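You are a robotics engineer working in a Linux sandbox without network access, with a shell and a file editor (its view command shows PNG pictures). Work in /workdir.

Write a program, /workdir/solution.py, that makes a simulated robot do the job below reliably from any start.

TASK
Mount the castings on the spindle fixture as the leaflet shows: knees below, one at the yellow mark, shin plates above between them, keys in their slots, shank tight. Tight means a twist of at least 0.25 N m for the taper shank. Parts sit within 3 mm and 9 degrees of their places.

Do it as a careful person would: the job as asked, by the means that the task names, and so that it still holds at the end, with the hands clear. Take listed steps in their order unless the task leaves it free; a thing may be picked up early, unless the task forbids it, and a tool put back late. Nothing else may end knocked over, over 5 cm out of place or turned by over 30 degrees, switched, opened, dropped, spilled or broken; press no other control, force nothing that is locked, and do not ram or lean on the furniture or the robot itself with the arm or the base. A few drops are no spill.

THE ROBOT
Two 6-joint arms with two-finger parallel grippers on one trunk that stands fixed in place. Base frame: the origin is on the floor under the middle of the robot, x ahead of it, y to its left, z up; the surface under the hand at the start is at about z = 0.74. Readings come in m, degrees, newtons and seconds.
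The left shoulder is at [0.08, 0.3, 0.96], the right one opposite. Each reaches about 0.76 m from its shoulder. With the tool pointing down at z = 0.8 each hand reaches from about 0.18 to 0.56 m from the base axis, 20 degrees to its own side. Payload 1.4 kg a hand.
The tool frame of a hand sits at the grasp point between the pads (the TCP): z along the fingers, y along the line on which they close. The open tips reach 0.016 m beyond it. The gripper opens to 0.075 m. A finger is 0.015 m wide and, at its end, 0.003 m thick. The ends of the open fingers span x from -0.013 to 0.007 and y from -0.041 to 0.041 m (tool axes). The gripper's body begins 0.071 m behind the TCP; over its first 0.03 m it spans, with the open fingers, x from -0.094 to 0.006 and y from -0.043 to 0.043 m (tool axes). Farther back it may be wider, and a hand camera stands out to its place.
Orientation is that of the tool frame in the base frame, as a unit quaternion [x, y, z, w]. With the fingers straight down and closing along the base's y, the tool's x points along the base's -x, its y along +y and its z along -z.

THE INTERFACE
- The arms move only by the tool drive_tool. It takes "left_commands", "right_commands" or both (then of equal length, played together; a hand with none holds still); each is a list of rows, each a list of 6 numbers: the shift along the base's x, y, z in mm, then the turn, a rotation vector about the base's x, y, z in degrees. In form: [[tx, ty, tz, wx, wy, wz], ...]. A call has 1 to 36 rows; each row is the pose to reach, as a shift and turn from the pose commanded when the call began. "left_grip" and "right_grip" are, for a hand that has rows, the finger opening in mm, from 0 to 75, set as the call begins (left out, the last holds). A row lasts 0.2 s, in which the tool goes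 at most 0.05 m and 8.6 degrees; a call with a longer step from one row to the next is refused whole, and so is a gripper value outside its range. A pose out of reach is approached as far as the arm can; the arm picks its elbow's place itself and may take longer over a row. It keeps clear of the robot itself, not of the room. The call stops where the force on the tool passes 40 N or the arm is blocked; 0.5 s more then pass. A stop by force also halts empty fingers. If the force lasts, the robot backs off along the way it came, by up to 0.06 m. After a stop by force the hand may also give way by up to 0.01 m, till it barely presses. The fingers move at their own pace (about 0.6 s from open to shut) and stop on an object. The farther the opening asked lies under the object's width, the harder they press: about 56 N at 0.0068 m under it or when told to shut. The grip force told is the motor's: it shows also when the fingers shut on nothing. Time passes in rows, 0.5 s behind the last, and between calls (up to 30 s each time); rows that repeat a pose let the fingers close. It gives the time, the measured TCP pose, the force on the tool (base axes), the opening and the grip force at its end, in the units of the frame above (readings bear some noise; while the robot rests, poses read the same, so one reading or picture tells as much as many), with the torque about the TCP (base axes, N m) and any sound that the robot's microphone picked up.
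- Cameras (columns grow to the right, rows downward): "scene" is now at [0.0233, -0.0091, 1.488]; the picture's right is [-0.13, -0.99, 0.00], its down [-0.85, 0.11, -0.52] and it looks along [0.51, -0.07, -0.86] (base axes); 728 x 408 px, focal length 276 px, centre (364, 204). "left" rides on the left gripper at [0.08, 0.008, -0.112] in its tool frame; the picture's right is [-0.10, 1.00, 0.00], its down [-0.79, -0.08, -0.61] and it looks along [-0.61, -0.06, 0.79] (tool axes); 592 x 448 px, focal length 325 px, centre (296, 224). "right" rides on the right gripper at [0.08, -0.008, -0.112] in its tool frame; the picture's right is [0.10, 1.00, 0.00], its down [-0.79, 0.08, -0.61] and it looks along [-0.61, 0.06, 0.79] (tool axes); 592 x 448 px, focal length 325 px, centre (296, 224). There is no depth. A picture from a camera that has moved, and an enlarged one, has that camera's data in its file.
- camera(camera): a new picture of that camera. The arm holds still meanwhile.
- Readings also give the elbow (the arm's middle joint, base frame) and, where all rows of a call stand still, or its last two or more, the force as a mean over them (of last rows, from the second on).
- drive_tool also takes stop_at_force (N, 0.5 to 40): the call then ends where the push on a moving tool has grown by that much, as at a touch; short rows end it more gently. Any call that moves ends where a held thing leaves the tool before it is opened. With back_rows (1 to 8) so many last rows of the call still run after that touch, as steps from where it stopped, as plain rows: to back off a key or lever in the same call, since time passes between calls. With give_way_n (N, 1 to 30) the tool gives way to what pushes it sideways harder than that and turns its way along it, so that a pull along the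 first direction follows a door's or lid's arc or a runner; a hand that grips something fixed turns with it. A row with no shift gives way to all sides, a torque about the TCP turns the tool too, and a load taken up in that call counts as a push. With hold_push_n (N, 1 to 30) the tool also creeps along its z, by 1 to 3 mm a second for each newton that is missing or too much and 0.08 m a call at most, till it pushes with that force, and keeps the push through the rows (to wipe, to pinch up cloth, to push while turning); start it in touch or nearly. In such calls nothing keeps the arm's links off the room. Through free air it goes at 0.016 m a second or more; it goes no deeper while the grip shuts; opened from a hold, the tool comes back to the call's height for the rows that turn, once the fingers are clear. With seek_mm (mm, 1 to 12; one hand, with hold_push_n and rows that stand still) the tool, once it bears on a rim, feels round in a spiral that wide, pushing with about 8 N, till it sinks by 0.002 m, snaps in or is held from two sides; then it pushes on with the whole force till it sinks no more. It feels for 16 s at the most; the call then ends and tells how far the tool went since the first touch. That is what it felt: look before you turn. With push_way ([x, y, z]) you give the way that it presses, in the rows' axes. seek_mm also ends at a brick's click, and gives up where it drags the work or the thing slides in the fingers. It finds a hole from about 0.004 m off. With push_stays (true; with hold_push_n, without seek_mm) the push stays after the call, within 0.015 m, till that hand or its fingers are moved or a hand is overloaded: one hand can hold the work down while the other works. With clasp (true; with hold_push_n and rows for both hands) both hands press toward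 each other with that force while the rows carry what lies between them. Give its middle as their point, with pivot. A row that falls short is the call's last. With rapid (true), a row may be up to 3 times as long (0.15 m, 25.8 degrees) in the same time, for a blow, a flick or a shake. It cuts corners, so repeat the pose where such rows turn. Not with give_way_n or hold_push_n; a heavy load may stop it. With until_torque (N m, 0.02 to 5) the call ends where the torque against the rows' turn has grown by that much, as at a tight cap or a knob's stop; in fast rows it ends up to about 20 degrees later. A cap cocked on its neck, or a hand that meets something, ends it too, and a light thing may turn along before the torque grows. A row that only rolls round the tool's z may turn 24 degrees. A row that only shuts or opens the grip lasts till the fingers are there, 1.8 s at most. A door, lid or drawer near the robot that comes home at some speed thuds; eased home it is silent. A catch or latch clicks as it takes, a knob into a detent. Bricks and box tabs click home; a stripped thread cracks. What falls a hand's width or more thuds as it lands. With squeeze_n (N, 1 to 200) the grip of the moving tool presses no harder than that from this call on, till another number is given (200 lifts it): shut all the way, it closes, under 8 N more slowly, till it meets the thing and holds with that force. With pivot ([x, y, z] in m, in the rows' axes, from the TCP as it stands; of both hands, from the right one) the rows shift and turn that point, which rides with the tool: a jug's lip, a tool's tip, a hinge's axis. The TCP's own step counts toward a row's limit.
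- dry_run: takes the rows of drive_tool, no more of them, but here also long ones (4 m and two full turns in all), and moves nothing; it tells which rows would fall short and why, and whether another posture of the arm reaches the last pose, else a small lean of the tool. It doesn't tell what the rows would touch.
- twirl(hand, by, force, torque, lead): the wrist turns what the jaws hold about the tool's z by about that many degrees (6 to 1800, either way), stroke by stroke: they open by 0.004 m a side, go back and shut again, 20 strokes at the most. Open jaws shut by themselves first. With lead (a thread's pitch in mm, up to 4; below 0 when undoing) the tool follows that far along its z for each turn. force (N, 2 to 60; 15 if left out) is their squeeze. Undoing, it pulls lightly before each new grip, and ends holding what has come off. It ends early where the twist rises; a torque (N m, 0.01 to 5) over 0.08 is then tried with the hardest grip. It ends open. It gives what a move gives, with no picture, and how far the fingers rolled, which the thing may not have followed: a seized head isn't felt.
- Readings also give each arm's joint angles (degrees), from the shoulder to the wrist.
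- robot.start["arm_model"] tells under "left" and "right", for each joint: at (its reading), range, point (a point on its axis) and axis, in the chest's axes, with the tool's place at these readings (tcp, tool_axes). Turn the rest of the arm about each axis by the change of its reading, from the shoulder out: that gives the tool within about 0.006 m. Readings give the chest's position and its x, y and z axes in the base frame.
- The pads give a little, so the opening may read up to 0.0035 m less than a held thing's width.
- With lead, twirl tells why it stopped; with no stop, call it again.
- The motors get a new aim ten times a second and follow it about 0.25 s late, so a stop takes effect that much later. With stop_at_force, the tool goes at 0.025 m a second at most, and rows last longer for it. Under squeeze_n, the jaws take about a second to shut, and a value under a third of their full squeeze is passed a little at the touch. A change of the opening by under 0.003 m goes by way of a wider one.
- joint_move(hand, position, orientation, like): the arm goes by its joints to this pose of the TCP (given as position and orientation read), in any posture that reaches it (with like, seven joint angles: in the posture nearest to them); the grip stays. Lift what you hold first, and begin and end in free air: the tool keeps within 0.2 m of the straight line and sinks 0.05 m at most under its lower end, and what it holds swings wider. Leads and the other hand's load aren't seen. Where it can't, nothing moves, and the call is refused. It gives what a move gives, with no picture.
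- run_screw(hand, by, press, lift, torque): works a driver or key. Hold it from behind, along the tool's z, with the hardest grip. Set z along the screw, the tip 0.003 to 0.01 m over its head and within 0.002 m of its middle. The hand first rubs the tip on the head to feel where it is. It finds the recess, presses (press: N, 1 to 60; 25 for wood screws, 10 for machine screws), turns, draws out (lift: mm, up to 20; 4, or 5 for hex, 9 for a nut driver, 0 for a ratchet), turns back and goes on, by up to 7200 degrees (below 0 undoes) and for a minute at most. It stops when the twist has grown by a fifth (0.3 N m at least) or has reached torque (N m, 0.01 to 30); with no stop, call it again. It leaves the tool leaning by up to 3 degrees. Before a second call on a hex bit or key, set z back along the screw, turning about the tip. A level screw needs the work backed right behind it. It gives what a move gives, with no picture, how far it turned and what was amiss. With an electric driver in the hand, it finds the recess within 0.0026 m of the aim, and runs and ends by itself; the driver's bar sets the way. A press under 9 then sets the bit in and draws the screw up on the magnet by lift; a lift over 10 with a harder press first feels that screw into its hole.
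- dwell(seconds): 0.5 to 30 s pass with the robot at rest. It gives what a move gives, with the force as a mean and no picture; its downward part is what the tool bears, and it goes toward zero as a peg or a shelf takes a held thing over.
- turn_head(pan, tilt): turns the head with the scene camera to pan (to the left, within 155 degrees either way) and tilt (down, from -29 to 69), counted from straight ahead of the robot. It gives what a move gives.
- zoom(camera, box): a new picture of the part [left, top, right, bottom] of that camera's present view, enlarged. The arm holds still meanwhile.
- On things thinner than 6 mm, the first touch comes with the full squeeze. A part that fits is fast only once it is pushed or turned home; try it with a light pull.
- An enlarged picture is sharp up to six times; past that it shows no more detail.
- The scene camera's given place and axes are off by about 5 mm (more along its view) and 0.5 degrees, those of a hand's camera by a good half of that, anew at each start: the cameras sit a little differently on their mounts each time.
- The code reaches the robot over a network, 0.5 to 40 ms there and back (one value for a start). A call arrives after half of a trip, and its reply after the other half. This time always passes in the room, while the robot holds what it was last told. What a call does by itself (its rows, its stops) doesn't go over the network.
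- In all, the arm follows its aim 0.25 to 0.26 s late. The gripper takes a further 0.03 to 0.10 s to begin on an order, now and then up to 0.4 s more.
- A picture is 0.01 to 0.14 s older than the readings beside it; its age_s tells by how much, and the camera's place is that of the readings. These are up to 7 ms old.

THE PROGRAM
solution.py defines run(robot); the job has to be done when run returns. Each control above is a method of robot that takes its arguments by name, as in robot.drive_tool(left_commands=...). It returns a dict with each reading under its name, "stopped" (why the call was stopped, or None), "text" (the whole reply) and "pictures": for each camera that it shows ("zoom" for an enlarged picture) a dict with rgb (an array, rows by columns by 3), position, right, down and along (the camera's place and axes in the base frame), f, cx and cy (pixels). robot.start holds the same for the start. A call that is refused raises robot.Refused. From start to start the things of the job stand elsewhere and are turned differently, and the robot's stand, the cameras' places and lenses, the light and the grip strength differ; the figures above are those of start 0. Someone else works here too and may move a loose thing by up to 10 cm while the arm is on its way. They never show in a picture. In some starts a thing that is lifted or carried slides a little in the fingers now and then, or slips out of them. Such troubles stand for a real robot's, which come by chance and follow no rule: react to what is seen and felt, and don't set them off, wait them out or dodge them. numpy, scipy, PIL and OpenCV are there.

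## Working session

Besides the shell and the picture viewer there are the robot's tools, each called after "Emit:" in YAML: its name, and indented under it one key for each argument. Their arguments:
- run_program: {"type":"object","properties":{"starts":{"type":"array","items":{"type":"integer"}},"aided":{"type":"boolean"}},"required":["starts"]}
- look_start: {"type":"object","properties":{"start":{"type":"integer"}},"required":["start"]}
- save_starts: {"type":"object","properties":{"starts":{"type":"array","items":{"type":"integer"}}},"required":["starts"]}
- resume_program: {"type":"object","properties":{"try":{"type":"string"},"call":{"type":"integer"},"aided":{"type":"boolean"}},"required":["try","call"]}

Start 0 reads:
time_s: 0.0
left_position: [0.3976, 0.3013, 0.8826]
left_orientation: [0.0, 1.0, 0.0, -0.001]
left_contact_force: [0.1, -0.1, -0.3]
left_moment: [-0.01, -0.01, -0.01]
left_grip_width: 0.0749
left_grasp_force: 0.1
left_joint angles: [-0.2, 27.2, 0.0, 93.2, 59.7, 90.0, -0.2]
left_elbow: [0.1995, 0.302, 1.1959]
right_position: [0.3976, -0.2996, 0.8825]
right_orientation: [-0.003, 1.0, -0.002, -0.002]
right_contact_force: [-0.3, 0.8, -0.2]
right_moment: [0.02, 0.0, -0.01]
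right_grip_width: 0.0749
right_grasp_force: 0.1
right_joint angles: [0.2, 27.2, 0.0, 93.1, 59.9, 90.2, -0.2]
right_elbow: [0.2005, -0.3002, 1.1952]
chest position: [0.0, 0.0001, 0.96]
chest axes: [[1.0, 0.0, 0.0], [0.0, 1.0, 0.0], [0.0, 0.0, 1.0]]
head pan, tilt: [-7.5, 58.8]
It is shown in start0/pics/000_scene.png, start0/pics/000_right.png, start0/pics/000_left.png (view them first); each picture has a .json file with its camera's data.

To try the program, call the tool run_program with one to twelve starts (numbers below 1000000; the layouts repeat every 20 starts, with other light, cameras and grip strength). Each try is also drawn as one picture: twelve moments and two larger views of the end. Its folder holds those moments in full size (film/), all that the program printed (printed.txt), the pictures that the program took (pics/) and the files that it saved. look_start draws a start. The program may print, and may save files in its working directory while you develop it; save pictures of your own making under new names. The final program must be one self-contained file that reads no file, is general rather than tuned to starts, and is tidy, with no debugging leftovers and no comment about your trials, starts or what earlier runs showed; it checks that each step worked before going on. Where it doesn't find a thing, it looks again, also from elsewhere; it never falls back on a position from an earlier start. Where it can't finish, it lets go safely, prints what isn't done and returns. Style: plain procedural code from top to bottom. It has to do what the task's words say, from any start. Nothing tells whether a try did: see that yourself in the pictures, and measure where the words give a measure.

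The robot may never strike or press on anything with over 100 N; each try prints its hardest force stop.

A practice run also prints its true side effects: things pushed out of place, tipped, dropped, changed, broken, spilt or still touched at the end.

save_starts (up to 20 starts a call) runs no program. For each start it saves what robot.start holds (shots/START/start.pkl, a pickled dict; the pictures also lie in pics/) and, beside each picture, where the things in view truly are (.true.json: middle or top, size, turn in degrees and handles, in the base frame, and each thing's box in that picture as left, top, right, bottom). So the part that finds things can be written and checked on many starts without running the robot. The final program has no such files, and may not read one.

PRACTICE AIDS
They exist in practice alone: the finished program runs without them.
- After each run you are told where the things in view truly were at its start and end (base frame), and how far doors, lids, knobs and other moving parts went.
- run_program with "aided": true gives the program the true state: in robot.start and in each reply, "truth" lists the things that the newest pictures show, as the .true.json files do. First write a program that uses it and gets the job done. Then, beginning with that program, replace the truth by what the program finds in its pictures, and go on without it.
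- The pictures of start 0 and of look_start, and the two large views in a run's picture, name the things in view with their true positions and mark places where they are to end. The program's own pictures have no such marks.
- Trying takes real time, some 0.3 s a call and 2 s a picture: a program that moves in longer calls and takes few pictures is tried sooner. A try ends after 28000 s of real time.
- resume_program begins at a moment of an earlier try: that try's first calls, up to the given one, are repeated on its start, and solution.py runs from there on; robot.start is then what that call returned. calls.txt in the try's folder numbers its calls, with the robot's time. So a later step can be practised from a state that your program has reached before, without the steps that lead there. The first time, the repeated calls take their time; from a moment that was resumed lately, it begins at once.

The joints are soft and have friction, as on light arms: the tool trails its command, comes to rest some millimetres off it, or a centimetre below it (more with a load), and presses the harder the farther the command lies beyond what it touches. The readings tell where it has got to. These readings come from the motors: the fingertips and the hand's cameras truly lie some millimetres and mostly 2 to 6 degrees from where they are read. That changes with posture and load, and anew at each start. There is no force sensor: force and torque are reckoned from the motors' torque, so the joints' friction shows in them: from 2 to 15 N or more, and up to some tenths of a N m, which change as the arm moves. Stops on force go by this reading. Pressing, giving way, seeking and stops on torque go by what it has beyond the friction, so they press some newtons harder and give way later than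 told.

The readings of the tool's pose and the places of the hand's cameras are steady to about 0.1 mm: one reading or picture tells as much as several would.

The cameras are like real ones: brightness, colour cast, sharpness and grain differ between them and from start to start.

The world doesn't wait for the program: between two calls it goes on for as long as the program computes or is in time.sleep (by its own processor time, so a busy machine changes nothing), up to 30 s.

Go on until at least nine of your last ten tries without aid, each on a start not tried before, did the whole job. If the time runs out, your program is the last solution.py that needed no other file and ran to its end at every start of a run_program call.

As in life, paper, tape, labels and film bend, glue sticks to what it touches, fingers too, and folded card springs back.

```bash
cd /workdir; ls -laR . | head -50; cat start0/pics/*.json; nproc; free -g; python3 -c "import cv2,scipy,numpy;print(cv2.__version__,scipy.__version__,numpy.__version__)"
```

```text
.:
total 16
drwxr-xr-x  4 agent agent 4096 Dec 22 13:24 .
drwxr-xr-x 22 root  root  4096 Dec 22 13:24 ..
drwxr-xr-x  2 agent agent 4096 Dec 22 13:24 pics
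drwxr-xr-x  3 agent agent 4096 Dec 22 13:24 start0

./pics:
total 8
drwxr-xr-x 2 agent agent 4096 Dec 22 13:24 .
drwxr-xr-x 4 agent agent 4096 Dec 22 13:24 ..

./start0:
total 12
drwxr-xr-x 3 agent agent 4096 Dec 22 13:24 .
drwxr-xr-x 4 agent agent 4096 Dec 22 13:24 ..
drwxr-xr-x 2 agent agent 4096 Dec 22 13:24 pics

./start0/pics:
total 1020
drwxr-xr-x 2 agent agent   4096 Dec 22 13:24 .
drwxr-xr-x 3 agent agent   4096 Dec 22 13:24 ..
-rw-r--r-- 1 agent agent    196 Jan  1  1970 000_left.json
-rw-r--r-- 1 agent agent 314524 Jan  1  1970 000_left.png
-rw-r--r-- 1 agent agent    200 Jan  1  1970 000_right.json
-rw-r--r-- 1 agent agent 311280 Jan  1  1970 000_right.png
-rw-r--r-- 1 agent agent    199 Jan  1  1970 000_scene.json
-rw-r--r-- 1 agent agent 393386 Jan  1  1970 000_scene.png
{"position": [0.3182, 0.3094, 0.995], "right": [0.0982, 0.9952, 0.0014], "down": [0.788, -0.0787, 0.6107], "along": [0.6078, -0.059, -0.7919], "f": 325.1, "cx": 296.0, "cy": 224.0, "age_s": 0.031}{"position": [0.3185, -0.3086, 0.9946], "right": [-0.1046, 0.9945, -0.0026], "down": [0.7884, 0.0845, 0.6093], "along": [0.6061, 0.0617, -0.7929], "f": 325.1, "cx": 296.0, "cy": 224.0, "age_s": 0.032}{"position": [0.0233, -0.0091, 1.488], "right": [-0.1301, -0.9915, 0.0], "down": [-0.8479, 0.1113, -0.5183], "along": [0.5139, -0.0675, -0.8552], "f": 276.3, "cx": 364.0, "cy": 204.0, "age_s": 0.028}2
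               total        used        free      shared  buff/cache   available
Mem:               3           0           3           0           0           3
Swap:              0           0           0
4.12.0 1.16.1 2.3.5
```

View /workdir/start0/pics/000_scene.png

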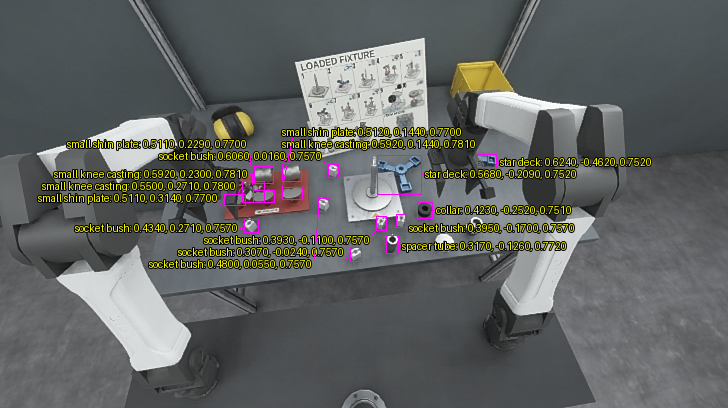

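View /workdir/start0/pics/000_right.png

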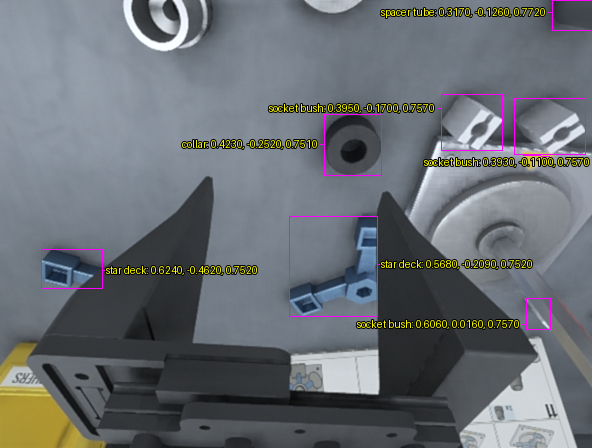

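View /workdir/start0/pics/000_left.png

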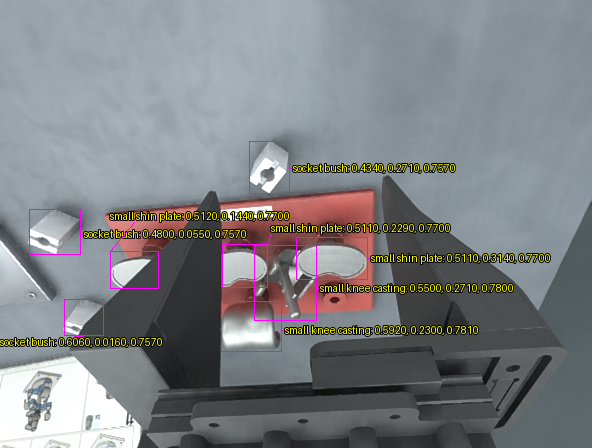

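```bash
cd /workdir; cat > solution.py <<'E'
def run(robot):
    print(robot.start["text"])
    print({k:v for k,v in robot.start.items() if k not in("pictures","text")})
    for box in ([285,30,445,160],[295,55,365,105],[355,45,430,100],[300,90,370,140],[360,80,432,135],[300,115,432,165],[210,150,330,240],[310,140,440,270],[400,140,520,260]):
        r=robot.zoom(camera="scene",box=box)
        print(r["text"], r["pictures"]["zoom"]["rgb"].shape)
E
```

```text
(no output)
```

Emit:
run_program:
  starts: [0]
  aided: true

```text
start 0: the program ran to its end; ended at 0 s after 9 calls; force stops 0; side effects: none; picture: runs/001_start0/film.png
truly, at the start (base frame, m): star deck middle [0.568, -0.209, 0.752], turned -88.0 degrees; socket bush middle [0.307, -0.024, 0.757], turned -69.0 degrees; small knee casting middle [0.55, 0.271, 0.78], turned -33.0 degrees; socket bush middle [0.606, 0.016, 0.757], turned 54.0 degrees; small knee casting middle [0.592, 0.23, 0.781], turned -89.0 degrees; socket bush middle [0.393, -0.11, 0.757], turned 143.0 degrees; small knee casting middle [0.592, 0.144, 0.781], turned -83.0 degrees; star deck middle [0.624, -0.462, 0.752], turned 99.0 degrees; socket bush middle [0.434, 0.271, 0.757], turned -43.0 degrees; small shin plate middle [0.511, 0.314, 0.77], turned -99.0 degrees; socket bush middle [0.48, 0.055, 0.757], turned 52.0 degrees; small shin plate middle [0.511, 0.229, 0.77], turned -80.0 degrees; socket bush middle [0.395, -0.17, 0.757], turned 162.0 degrees; small shin plate middle [0.512, 0.144, 0.77], turned -83.0 degrees; spacer tube middle [0.317, -0.126, 0.772], turned -148.0 degrees; collar middle [0.423, -0.252, 0.751], turned -154.0 degrees
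truly, at the end (base frame, m): star deck middle [0.568, -0.209, 0.752], turned -88.0 degrees; socket bush middle [0.307, -0.024, 0.757], turned -69.0 degrees; small knee casting middle [0.55, 0.271, 0.78], turned -33.0 degrees; socket bush middle [0.606, 0.016, 0.757], turned 54.0 degrees; small knee casting middle [0.592, 0.23, 0.781], turned -89.0 degrees; socket bush middle [0.393, -0.11, 0.757], turned 143.0 degrees; small knee casting middle [0.592, 0.144, 0.781], turned -83.0 degrees; star deck middle [0.624, -0.462, 0.752], turned 99.0 degrees; socket bush middle [0.434, 0.271, 0.757], turned -43.0 degrees; small shin plate middle [0.511, 0.314, 0.77], turned -99.0 degrees; socket bush middle [0.48, 0.055, 0.757], turned 52.0 degrees; small shin plate middle [0.511, 0.229, 0.77], turned -80.0 degrees; socket bush middle [0.395, -0.17, 0.757], turned 162.0 degrees; small shin plate middle [0.512, 0.144, 0.77], turned -83.0 degrees; spacer tube middle [0.317, -0.126, 0.772], turned -148.0 degrees; collar middle [0.423, -0.252, 0.751], turned -154.0 degrees
 [0.395, -0.17, 0.757], 'size': [0.024, 0.019, 0.034], 'yaw': 162.0, 'tilt': 0, 'foot_top_z': [0.74, 0.774]}, {'name': 'small shin plate', 'centre': [0.512, 0.144, 0.77], 'size': [0.059, 0.037, 0.044], 'yaw': -83.0, 'tilt': 0, 'foot_top_z': [0.748, 0.792]}, {'name': 'spacer tube', 'centre': [0.317, -0.126, 0.772], 'size': [0.028, 0.028, 0.065], 'yaw': -148.0, 'tilt': 0, 'foot_top_z': [0.74, 0.805]}, {'name': 'collar', 'centre': [0.423, -0.252, 0.751], 'size': [0.042, 0.042, 0.022], 'yaw': -154.0, 'tilt': 0, 'foot_top_z': [0.74, 0.762]}], 'arm_model': {'left': {'at': [-0.19, 27.19, 0.0, 93.22, 59.73, 90.04, -0.21], 'range': [[-148.0, 173.0], [-88.0, 118.0], [0.0, 0.0], [2.0, 175.0], [-88.0, 88.0], [2.0, 178.0],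 [-118.0, 118.0]], 'point': [[0.06, 0.3, -0.0409], [0.08, 0.3, 0.0], [0.08, 0.3, 0.0], [0.2006, 0.3004, 0.2348], [0.4423, 0.3012, 0.1626], [0.4816, 0.3014, 0.0885], [0.442, 0.3013, 0.0533]], 'axis': [[0.0, 0.0, -1.0], [-0.0033, 1.0, 0.0], [0.0, 0.0, 0.0], [-0.0033, 1.0, 0.0], [-0.0033, 1.0, 0.0], [1.0, 0.0033, -0.0025], [0.0025, -0.0007, 1.0]], 'slides': [False, False, False, False, False, False, False], 'tcp': [0.3977, 0.3014, -0.0776], 'tool_axes': [[-1.0, 0.0003, 0.0025], [0.0003, 1.0, 0.0007], [-0.0025, 0.0007, -1.0]]}, 'right': {'at': [0.19, 27.23, 0.0, 93.11, 59.88, 90.22, -0.22], 'range': [[-148.0, 173.0], [-88.0, 118.0], [0.0, 0.0], [2.0, 175.0], [-88.0, 88.0], [2.0, 178.0], [-118.0, 118.0]], 'point': [[0.06, -0.3, -0.0409], [0.08, -0.2999, 0.0], [0.08, -0.2999, 0.0], [0.2008, -0.2995, 0.2347], [0.4426, -0.2987, 0.1627], [0.4818, -0.2986, 0.0886], [0.4421, -0.2989, 0.0534]], 'axis': [[0.0, 0.0, 1.0], [-0.0033, 1.0, 0.0], [0.0, 0.0, 0.0], [-0.0033, 1.0, 0.0], [-0.0033, 1.0, 0.0], [-1.0, -0.0033, 0.004], [-0.0039, -0.0038, -1.0]], 'slides': [False, False, False, False, False, False, False], 'tcp': [0.3976, -0.2997, -0.0774], 'tool_axes': [[-1.0, -0.0071, 0.004], [-0.0071, 1.0, -0.0038], [-0.0039, -0.0038, -1.0]]}}}
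3.14 times; it has an f, cx and cy of its own (408, 728, 3)
8.16 times; it has an f, cx and cy of its own (408, 728, 3)
7.42 times; it has an f, cx and cy of its own (408, 728, 3)
8.16 times; it has an f, cx and cy of its own (408, 728, 3)
7.42 times; it has an f, cx and cy of its own (408, 728, 3)
5.51 times; it has an f, cx and cy of its own (408, 728, 3)
4.53 times; it has an f, cx and cy of its own (408, 728, 3)
3.14 times; it has an f, cx and cy of its own (408, 728, 3)
3.40 times; it has an f, cx and cy of its own (408, 728, 3)
```

Emit:
save_starts:
  starts: [0,1,2,3,4,5,6,7,8,9,10,11,12,13,14,15,16,17,18,19]

```text
shots/0: start.pkl, pics/000_scene.true.json, pics/000_right.true.json, pics/000_left.true.json
shots/1: start.pkl, pics/000_scene.true.json, pics/000_right.true.json, pics/000_left.true.json
shots/2: start.pkl, pics/000_scene.true.json, pics/000_right.true.json, pics/000_left.true.json
shots/3: start.pkl, pics/000_scene.true.json, pics/000_right.true.json, pics/000_left.true.json
shots/4: start.pkl, pics/000_scene.true.json, pics/000_right.true.json, pics/000_left.true.json
shots/5: start.pkl, pics/000_scene.true.json, pics/000_right.true.json, pics/000_left.true.json
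shots/6: start.pkl, pics/000_scene.true.json, pics/000_right.true.json, pics/000_left.true.json
shots/7: start.pkl, pics/000_scene.true.json, pics/000_right.true.json, pics/000_left.true.json
shots/8: start.pkl, pics/000_scene.true.json, pics/000_right.true.json, pics/000_left.true.json
shots/9: start.pkl, pics/000_scene.true.json, pics/000_right.true.json, pics/000_left.true.json
shots/10: start.pkl, pics/000_scene.true.json, pics/000_right.true.json, pics/000_left.true.json
shots/11: start.pkl, pics/000_scene.true.json, pics/000_right.true.json, pics/000_left.true.json
shots/12: start.pkl, pics/000_scene.true.json, pics/000_right.true.json, pics/000_left.true.json
shots/13: start.pkl, pics/000_scene.true.json, pics/000_right.true.json, pics/000_left.true.json
shots/14: start.pkl, pics/000_scene.true.json, pics/000_right.true.json, pics/000_left.true.json
shots/15: start.pkl, pics/000_scene.true.json, pics/000_right.true.json, pics/000_left.true.json
shots/16: start.pkl, pics/000_scene.true.json, pics/000_right.true.json, pics/000_left.true.json
shots/17: start.pkl, pics/000_scene.true.json, pics/000_right.true.json, pics/000_left.true.json
shots/18: start.pkl, pics/000_scene.true.json, pics/000_right.true.json, pics/000_left.true.json
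shots/19: start.pkl, pics/000_scene.true.json, pics/000_right.true.json, pics/000_left.true.json
```

```bash
cd /workdir; ls -R runs/001_start0 shots/1; head -c 3500 runs/001_start0/printed.txt; echo; cat shots/0/pics/000_scene.true.json; cat runs/001_start0/calls.txt
```

```text
runs/001_start0:
calls.txt
film
film.png
pics
printed.txt
solution.py

runs/001_start0/film:
00_0s.png
01_0s.png
02_0s.png
03_0s.png
04_0s.png
05_0s.png
06_0s.png
07_0s.png
08_0s.png
09_0s.png
10_0s.png
11_0s.png

runs/001_start0/pics:
000_left.json
000_left.png
000_right.json
000_right.png
000_scene.json
000_scene.png
001_zoom.json
001_zoom.png
002_zoom.json
002_zoom.png
003_zoom.json
003_zoom.png
004_zoom.json
004_zoom.png
005_zoom.json
005_zoom.png
006_zoom.json
006_zoom.png
007_zoom.json
007_zoom.png
008_zoom.json
008_zoom.png
009_zoom.json
009_zoom.png

shots/1:
pics
start.pkl

shots/1/pics:
000_left.json
000_left.png
000_left.true.json
000_right.json
000_right.png
000_right.true.json
000_scene.json
000_scene.png
000_scene.true.json
time_s: 0.0
left_position: [0.3976, 0.3013, 0.8826]
left_orientation: [0.0, 1.0, 0.0, -0.001]
left_contact_force: [0.1, -0.1, -0.3]
left_moment: [-0.01, -0.01, -0.01]
left_grip_width: 0.0749
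left_grasp_force: 0.1
left_joint angles: [-0.2, 27.2, 0.0, 93.2, 59.7, 90.0, -0.2]
left_elbow: [0.1995, 0.302, 1.1959]
right_position: [0.3976, -0.2996, 0.8825]
right_orientation: [-0.003, 1.0, -0.002, -0.002]
right_contact_force: [-0.3, 0.8, -0.2]
right_moment: [0.02, 0.0, -0.01]
right_grip_width: 0.0749
right_grasp_force: 0.1
right_joint angles: [0.2, 27.2, 0.0, 93.1, 59.9, 90.2, -0.2]
right_elbow: [0.2005, -0.3002, 1.1952]
chest position: [0.0, 0.0001, 0.96]
chest axes: [[1.0, 0.0, 0.0], [0.0, 1.0, 0.0], [0.0, 0.0, 1.0]]
head pan, tilt: [-7.5, 58.8]
{'stopped': None, 'time_s': 0.0, 'left_position': [0.3976, 0.3013, 0.8826], 'left_orientation': [0.0, 1.0, 0.0, -0.001], 'left_contact_force': [0.1, -0.1, -0.3], 'left_moment': [-0.01, -0.01, -0.01], 'left_grip_width': 0.0749, 'left_grasp_force': 0.1, 'left_joint angles': [-0.2, 27.2, 0.0, 93.2, 59.7, 90.0, -0.2], 'left_elbow': [0.1995, 0.302, 1.1959], 'right_position': [0.3976, -0.2996, 0.8825], 'right_orientation': [-0.003, 1.0, -0.002, -0.002], 'right_contact_force': [-0.3, 0.8, -0.2], 'right_moment': [0.02, 0.0, -0.01], 'right_grip_width': 0.0749, 'right_grasp_force': 0.1, 'right_joint angles': [0.2, 27.2, 0.0, 93.1, 59.9, 90.2, -0.2], 'right_elbow': [0.2005, -0.3002, 1.1952], 'chest position': [0.0, 0.0001, 0.96], 'chest axes': [[1.0, 0.0, 0.0], [0.0, 1.0, 0.0], [0.0, 0.0, 1.0]], 'head pan, tilt': [-7.5, 58.8], 'truth': [{'name': 'star deck', 'centre': [0.568, -0.209, 0.752], 'size': [0.159, 0.137, 0.025], 'yaw': -88.0, 'tilt': 0, 'foot_top_z': [0.74, 0.765]}, {'name': 'socket bush', 'centre': [0.307, -0.024, 0.757], 'size': [0.024, 0.019, 0.034], 'yaw': -69.0, 'tilt': 0, 'foot_top_z': [0.74, 0.774]}, {'name': 'small knee casting', 'centre': [0.55, 0.271, 0.78], 'size': [0.051, 0.049, 0.066], 'yaw': -33.0, 'tilt': 161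, 'foot_top_z': [0.741, 0.82]}, {'name': 'socket bush', 'centre': [0.606, 0.016, 0.757], 'size': [0.024, 0.019, 0.034], 'yaw': 54.0, 'tilt': 0, 'foot_top_z': [0.74, 0.774]}, {'name': 'small knee casting', 'centre': [0.592, 0.23, 0.781], 'size': [0.051, 0.049, 0.066], 'yaw': -89.0, 'tilt': 0, 'foot_top_z': [0.748, 0.814]}, {'name': 'socket bush', 'centre': [0.393, -0.11, 0.757], 'size': [0.024, 0.019, 0.034], 'yaw': 143.0, 'tilt': 0, 'foot_top_z': [0.74, 0.774]}, {'name': 'small knee casting', 'centre': [0.592, 0.144, 0.781], 'size': [0.051, 0.049, 0.066], 'yaw': -83.0, 'tilt': 1, 'foot_top_z': [0.747, 0.815]}, {'name': 'star deck', 'centre': [0.624, -0.462, 0.752], 'size': [0.159, 0.137, 0.025], 'yaw': 99.0, 'tilt': 0, 'foot_top_z': [0.74, 0.765]}, {'name': 'socket bush', 'centre': [0.434, 0.271, 0.757], 'size': [0.024, 0.019, 0.034], 'yaw': -43.0, 'tilt': 0, 'foot_top_z': [0.74, 0.774]}, {'name': 'small shin plate', 'centre': [0.511, 0.314, 0.77], 'size': [0.059, 0.037, 0.044], 'yaw': -99.0, 'tilt': 0, 'foot_top_z': [0.748, 0.792]}, {'name': 'socket bush', 'centre': [0.48, 0.055, 0.757], 'size': [0.024, 0.019, 0.034], 'yaw': 52.0, 'tilt': 0, 'foot_top_z': [0.74, 0.774]}, {'name': 'small shin plate', 'centre': [0.511, 0.229, 0.77], 'size': [0.059, 0.037, 0.044], 'yaw': -80.0, 'tilt': 0, 'foot_top_z': [0.748, 0.792]}, {'name': 'socket bush', 'centre': [0.395, -0.17, 0.757], 'size': [0.024, 0.019, 0.034], 'yaw': 162.0, 'tilt': 0, 'foot_top_z': [0.74, 0.774]}, {'name': 'small shin plate
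{"time_s": 0.0, "things": [{"name": "star deck", "centre": [0.568, -0.209, 0.752], "size": [0.159, 0.137, 0.025], "yaw": -88.0, "tilt": 0, "foot_top_z": [0.74, 0.765], "box": [377, 155, 421, 194]}, {"name": "socket bush", "centre": [0.307, -0.024, 0.757], "size": [0.024, 0.019, 0.034], "yaw": -69.0, "tilt": 0, "foot_top_z": [0.74, 0.774], "box": [350, 247, 361, 261]}, {"name": "small knee casting", "centre": [0.55, 0.271, 0.78], "size": [0.051, 0.049, 0.066], "yaw": -33.0, "tilt": 161, "foot_top_z": [0.741, 0.82], "box": [242, 181, 264, 202]}, {"name": "socket bush", "centre": [0.606, 0.016, 0.757], "size": [0.024, 0.019, 0.034], "yaw": 54.0, "tilt": 0, "foot_top_z": [0.74, 0.774], "box": [328, 164, 338, 177]}, {"name": "small knee casting", "centre": [0.592, 0.23, 0.781], "size": [0.051, 0.049, 0.066], "yaw": -89.0, "tilt": 0, "foot_top_z": [0.748, 0.814], "box": [254, 166, 273, 183]}, {"name": "socket bush", "centre": [0.393, -0.11, 0.757], "size": [0.024, 0.019, 0.034], "yaw": 143.0, "tilt": 0, "foot_top_z": [0.74, 0.774], "box": [376, 216, 386, 230]}, {"name": "small knee casting", "centre": [0.592, 0.144, 0.781], "size": [0.051, 0.049, 0.066], "yaw": -83.0, "tilt": 1, "foot_top_z": [0.747, 0.815], "box": [282, 163, 301, 181]}, {"name": "star deck", "centre": [0.624, -0.462, 0.752], "size": [0.159, 0.137, 0.025], "yaw": 99.0, "tilt": 0, "foot_top_z": [0.74, 0.765], "box": [477, 154, 496, 167]}, {"name": "socket bush", "centre": [0.434, 0.271, 0.757], "size": [0.024, 0.019, 0.034], "yaw": -43.0, "tilt": 0, "foot_top_z": [0.74, 0.774], "box": [244, 219, 258, 232]}, {"name": "small shin plate", "centre": [0.511, 0.314, 0.77], "size": [0.059, 0.037, 0.044], "yaw": -99.0, "tilt": 0, "foot_top_z": [0.748, 0.792], "box": [224, 194, 245, 205]}, {"name": "socket bush", "centre":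 [0.48, 0.055, 0.757], "size": [0.024, 0.019, 0.034], "yaw": 52.0, "tilt": 0, "foot_top_z": [0.74, 0.774], "box": [318, 198, 329, 211]}, {"name": "small shin plate", "centre": [0.511, 0.229, 0.77], "size": [0.059, 0.037, 0.044], "yaw": -80.0, "tilt": 0, "foot_top_z": [0.748, 0.792], "box": [253, 190, 274, 202]}, {"name": "socket bush", "centre": [0.395, -0.17, 0.757], "size": [0.024, 0.019, 0.034], "yaw": 162.0, "tilt": 0, "foot_top_z": [0.74, 0.774], "box": [396, 214, 405, 227]}, {"name": "small shin plate", "centre": [0.512, 0.144, 0.77], "size": [0.059, 0.037, 0.044], "yaw": -83.0, "tilt": 0, "foot_top_z": [0.748, 0.792], "box": [282, 187, 302, 199]}, {"name": "spacer tube", "centre": [0.317, -0.126, 0.772], "size": [0.028, 0.028, 0.065], "yaw": -148.0, "tilt": 0, "foot_top_z": [0.74, 0.805], "box": [386, 235, 398, 253]}, {"name": "collar", "centre": [0.423, -0.252, 0.751], "size": [0.042, 0.042, 0.022], "yaw": -154.0, "tilt": 0, "foot_top_z": [0.74, 0.762], "box": [417, 202, 432, 218]}]}1 0.0 s zoom
2 0.1 s zoom
3 0.1 s zoom
4 0.1 s zoom
5 0.1 s zoom
6 0.1 s zoom
7 0.1 s zoom
8 0.2 s zoom
9 0.2 s zoom
```

View /workdir/runs/001_start0/film.png

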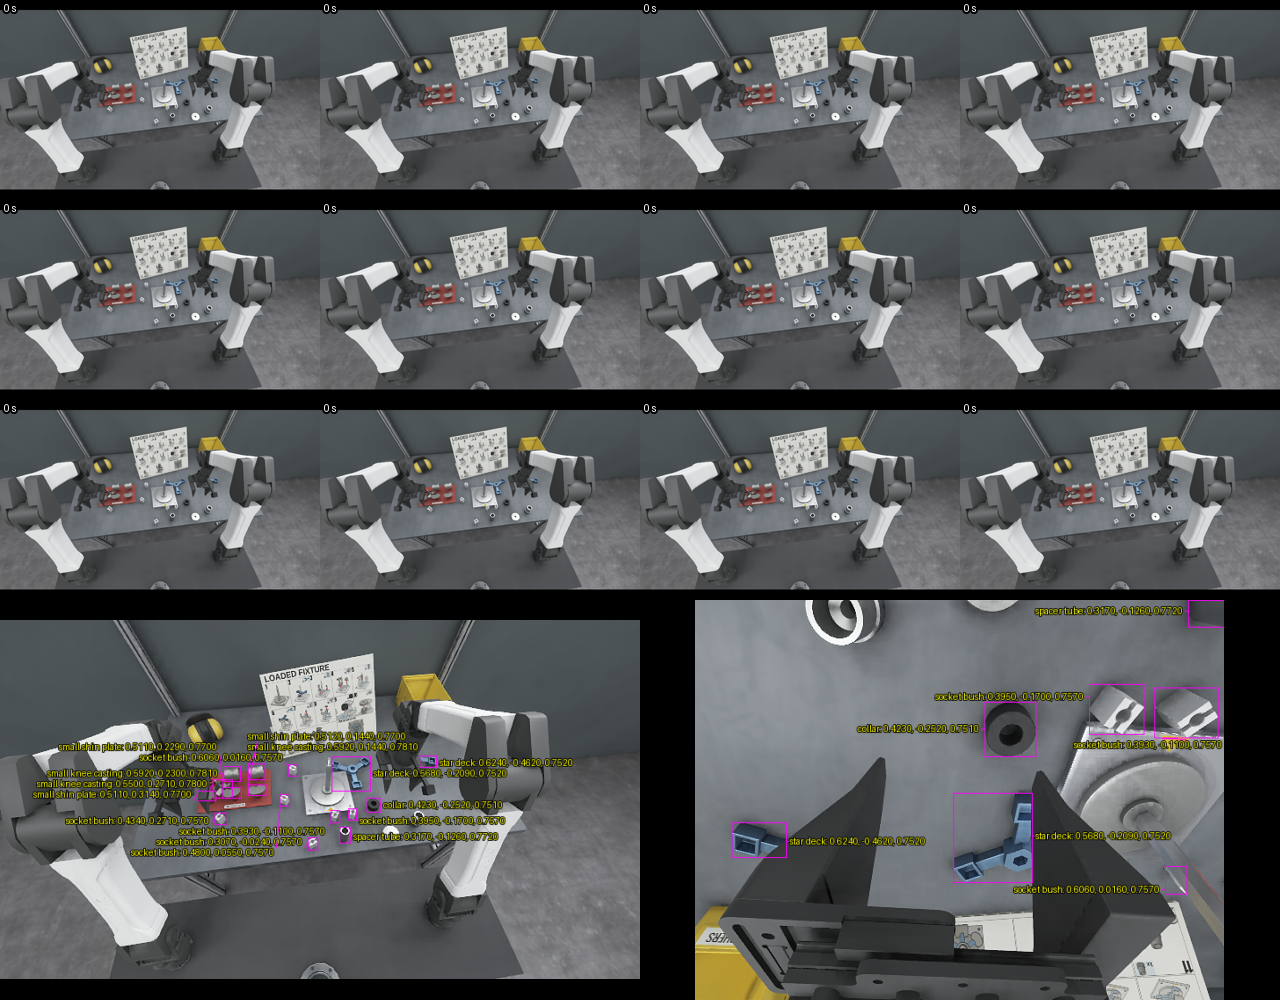

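```bash
cd /workdir; mkdir -p tools tmp; cat > tools/mont.py <<'E'
import sys,cv2,numpy as np
# mont.py out cols scale files...
out=sys.argv[1];cols=int(sys.argv[2]);sc=float(sys.argv[3])
ims=[]
for f in sys.argv[4:]:
    im=cv2.imread(f)
    im=cv2.resize(im,None,fx=sc,fy=sc,interpolation=cv2.INTER_AREA if sc<1 else cv2.INTER_CUBIC)
    cv2.putText(im,'/'.join(f.split('/')[-3:])[-34:],(3,12),0,0.4,(0,255,255),1)
    ims.append(im)
H=max(i.shape[0] for i in ims);W=max(i.shape[1] for i in ims)
rows=(len(ims)+cols-1)//cols
M=np.zeros((rows*H,cols*W,3),np.uint8)
for k,i in enumerate(ims):
    M[(k//cols)*H:(k//cols)*H+i.shape[0],(k%cols)*W:(k%cols)*W+i.shape[1]]=i
cv2.imwrite(out,M)
E
P=runs/001_start0/pics; python3 tools/mont.py tmp/a.png 2 1 $P/00[1-6]_zoom.png; python3 tools/mont.py tmp/b.png 2 1 $P/00[7-9]_zoom.png
```

```text
(no output)
```

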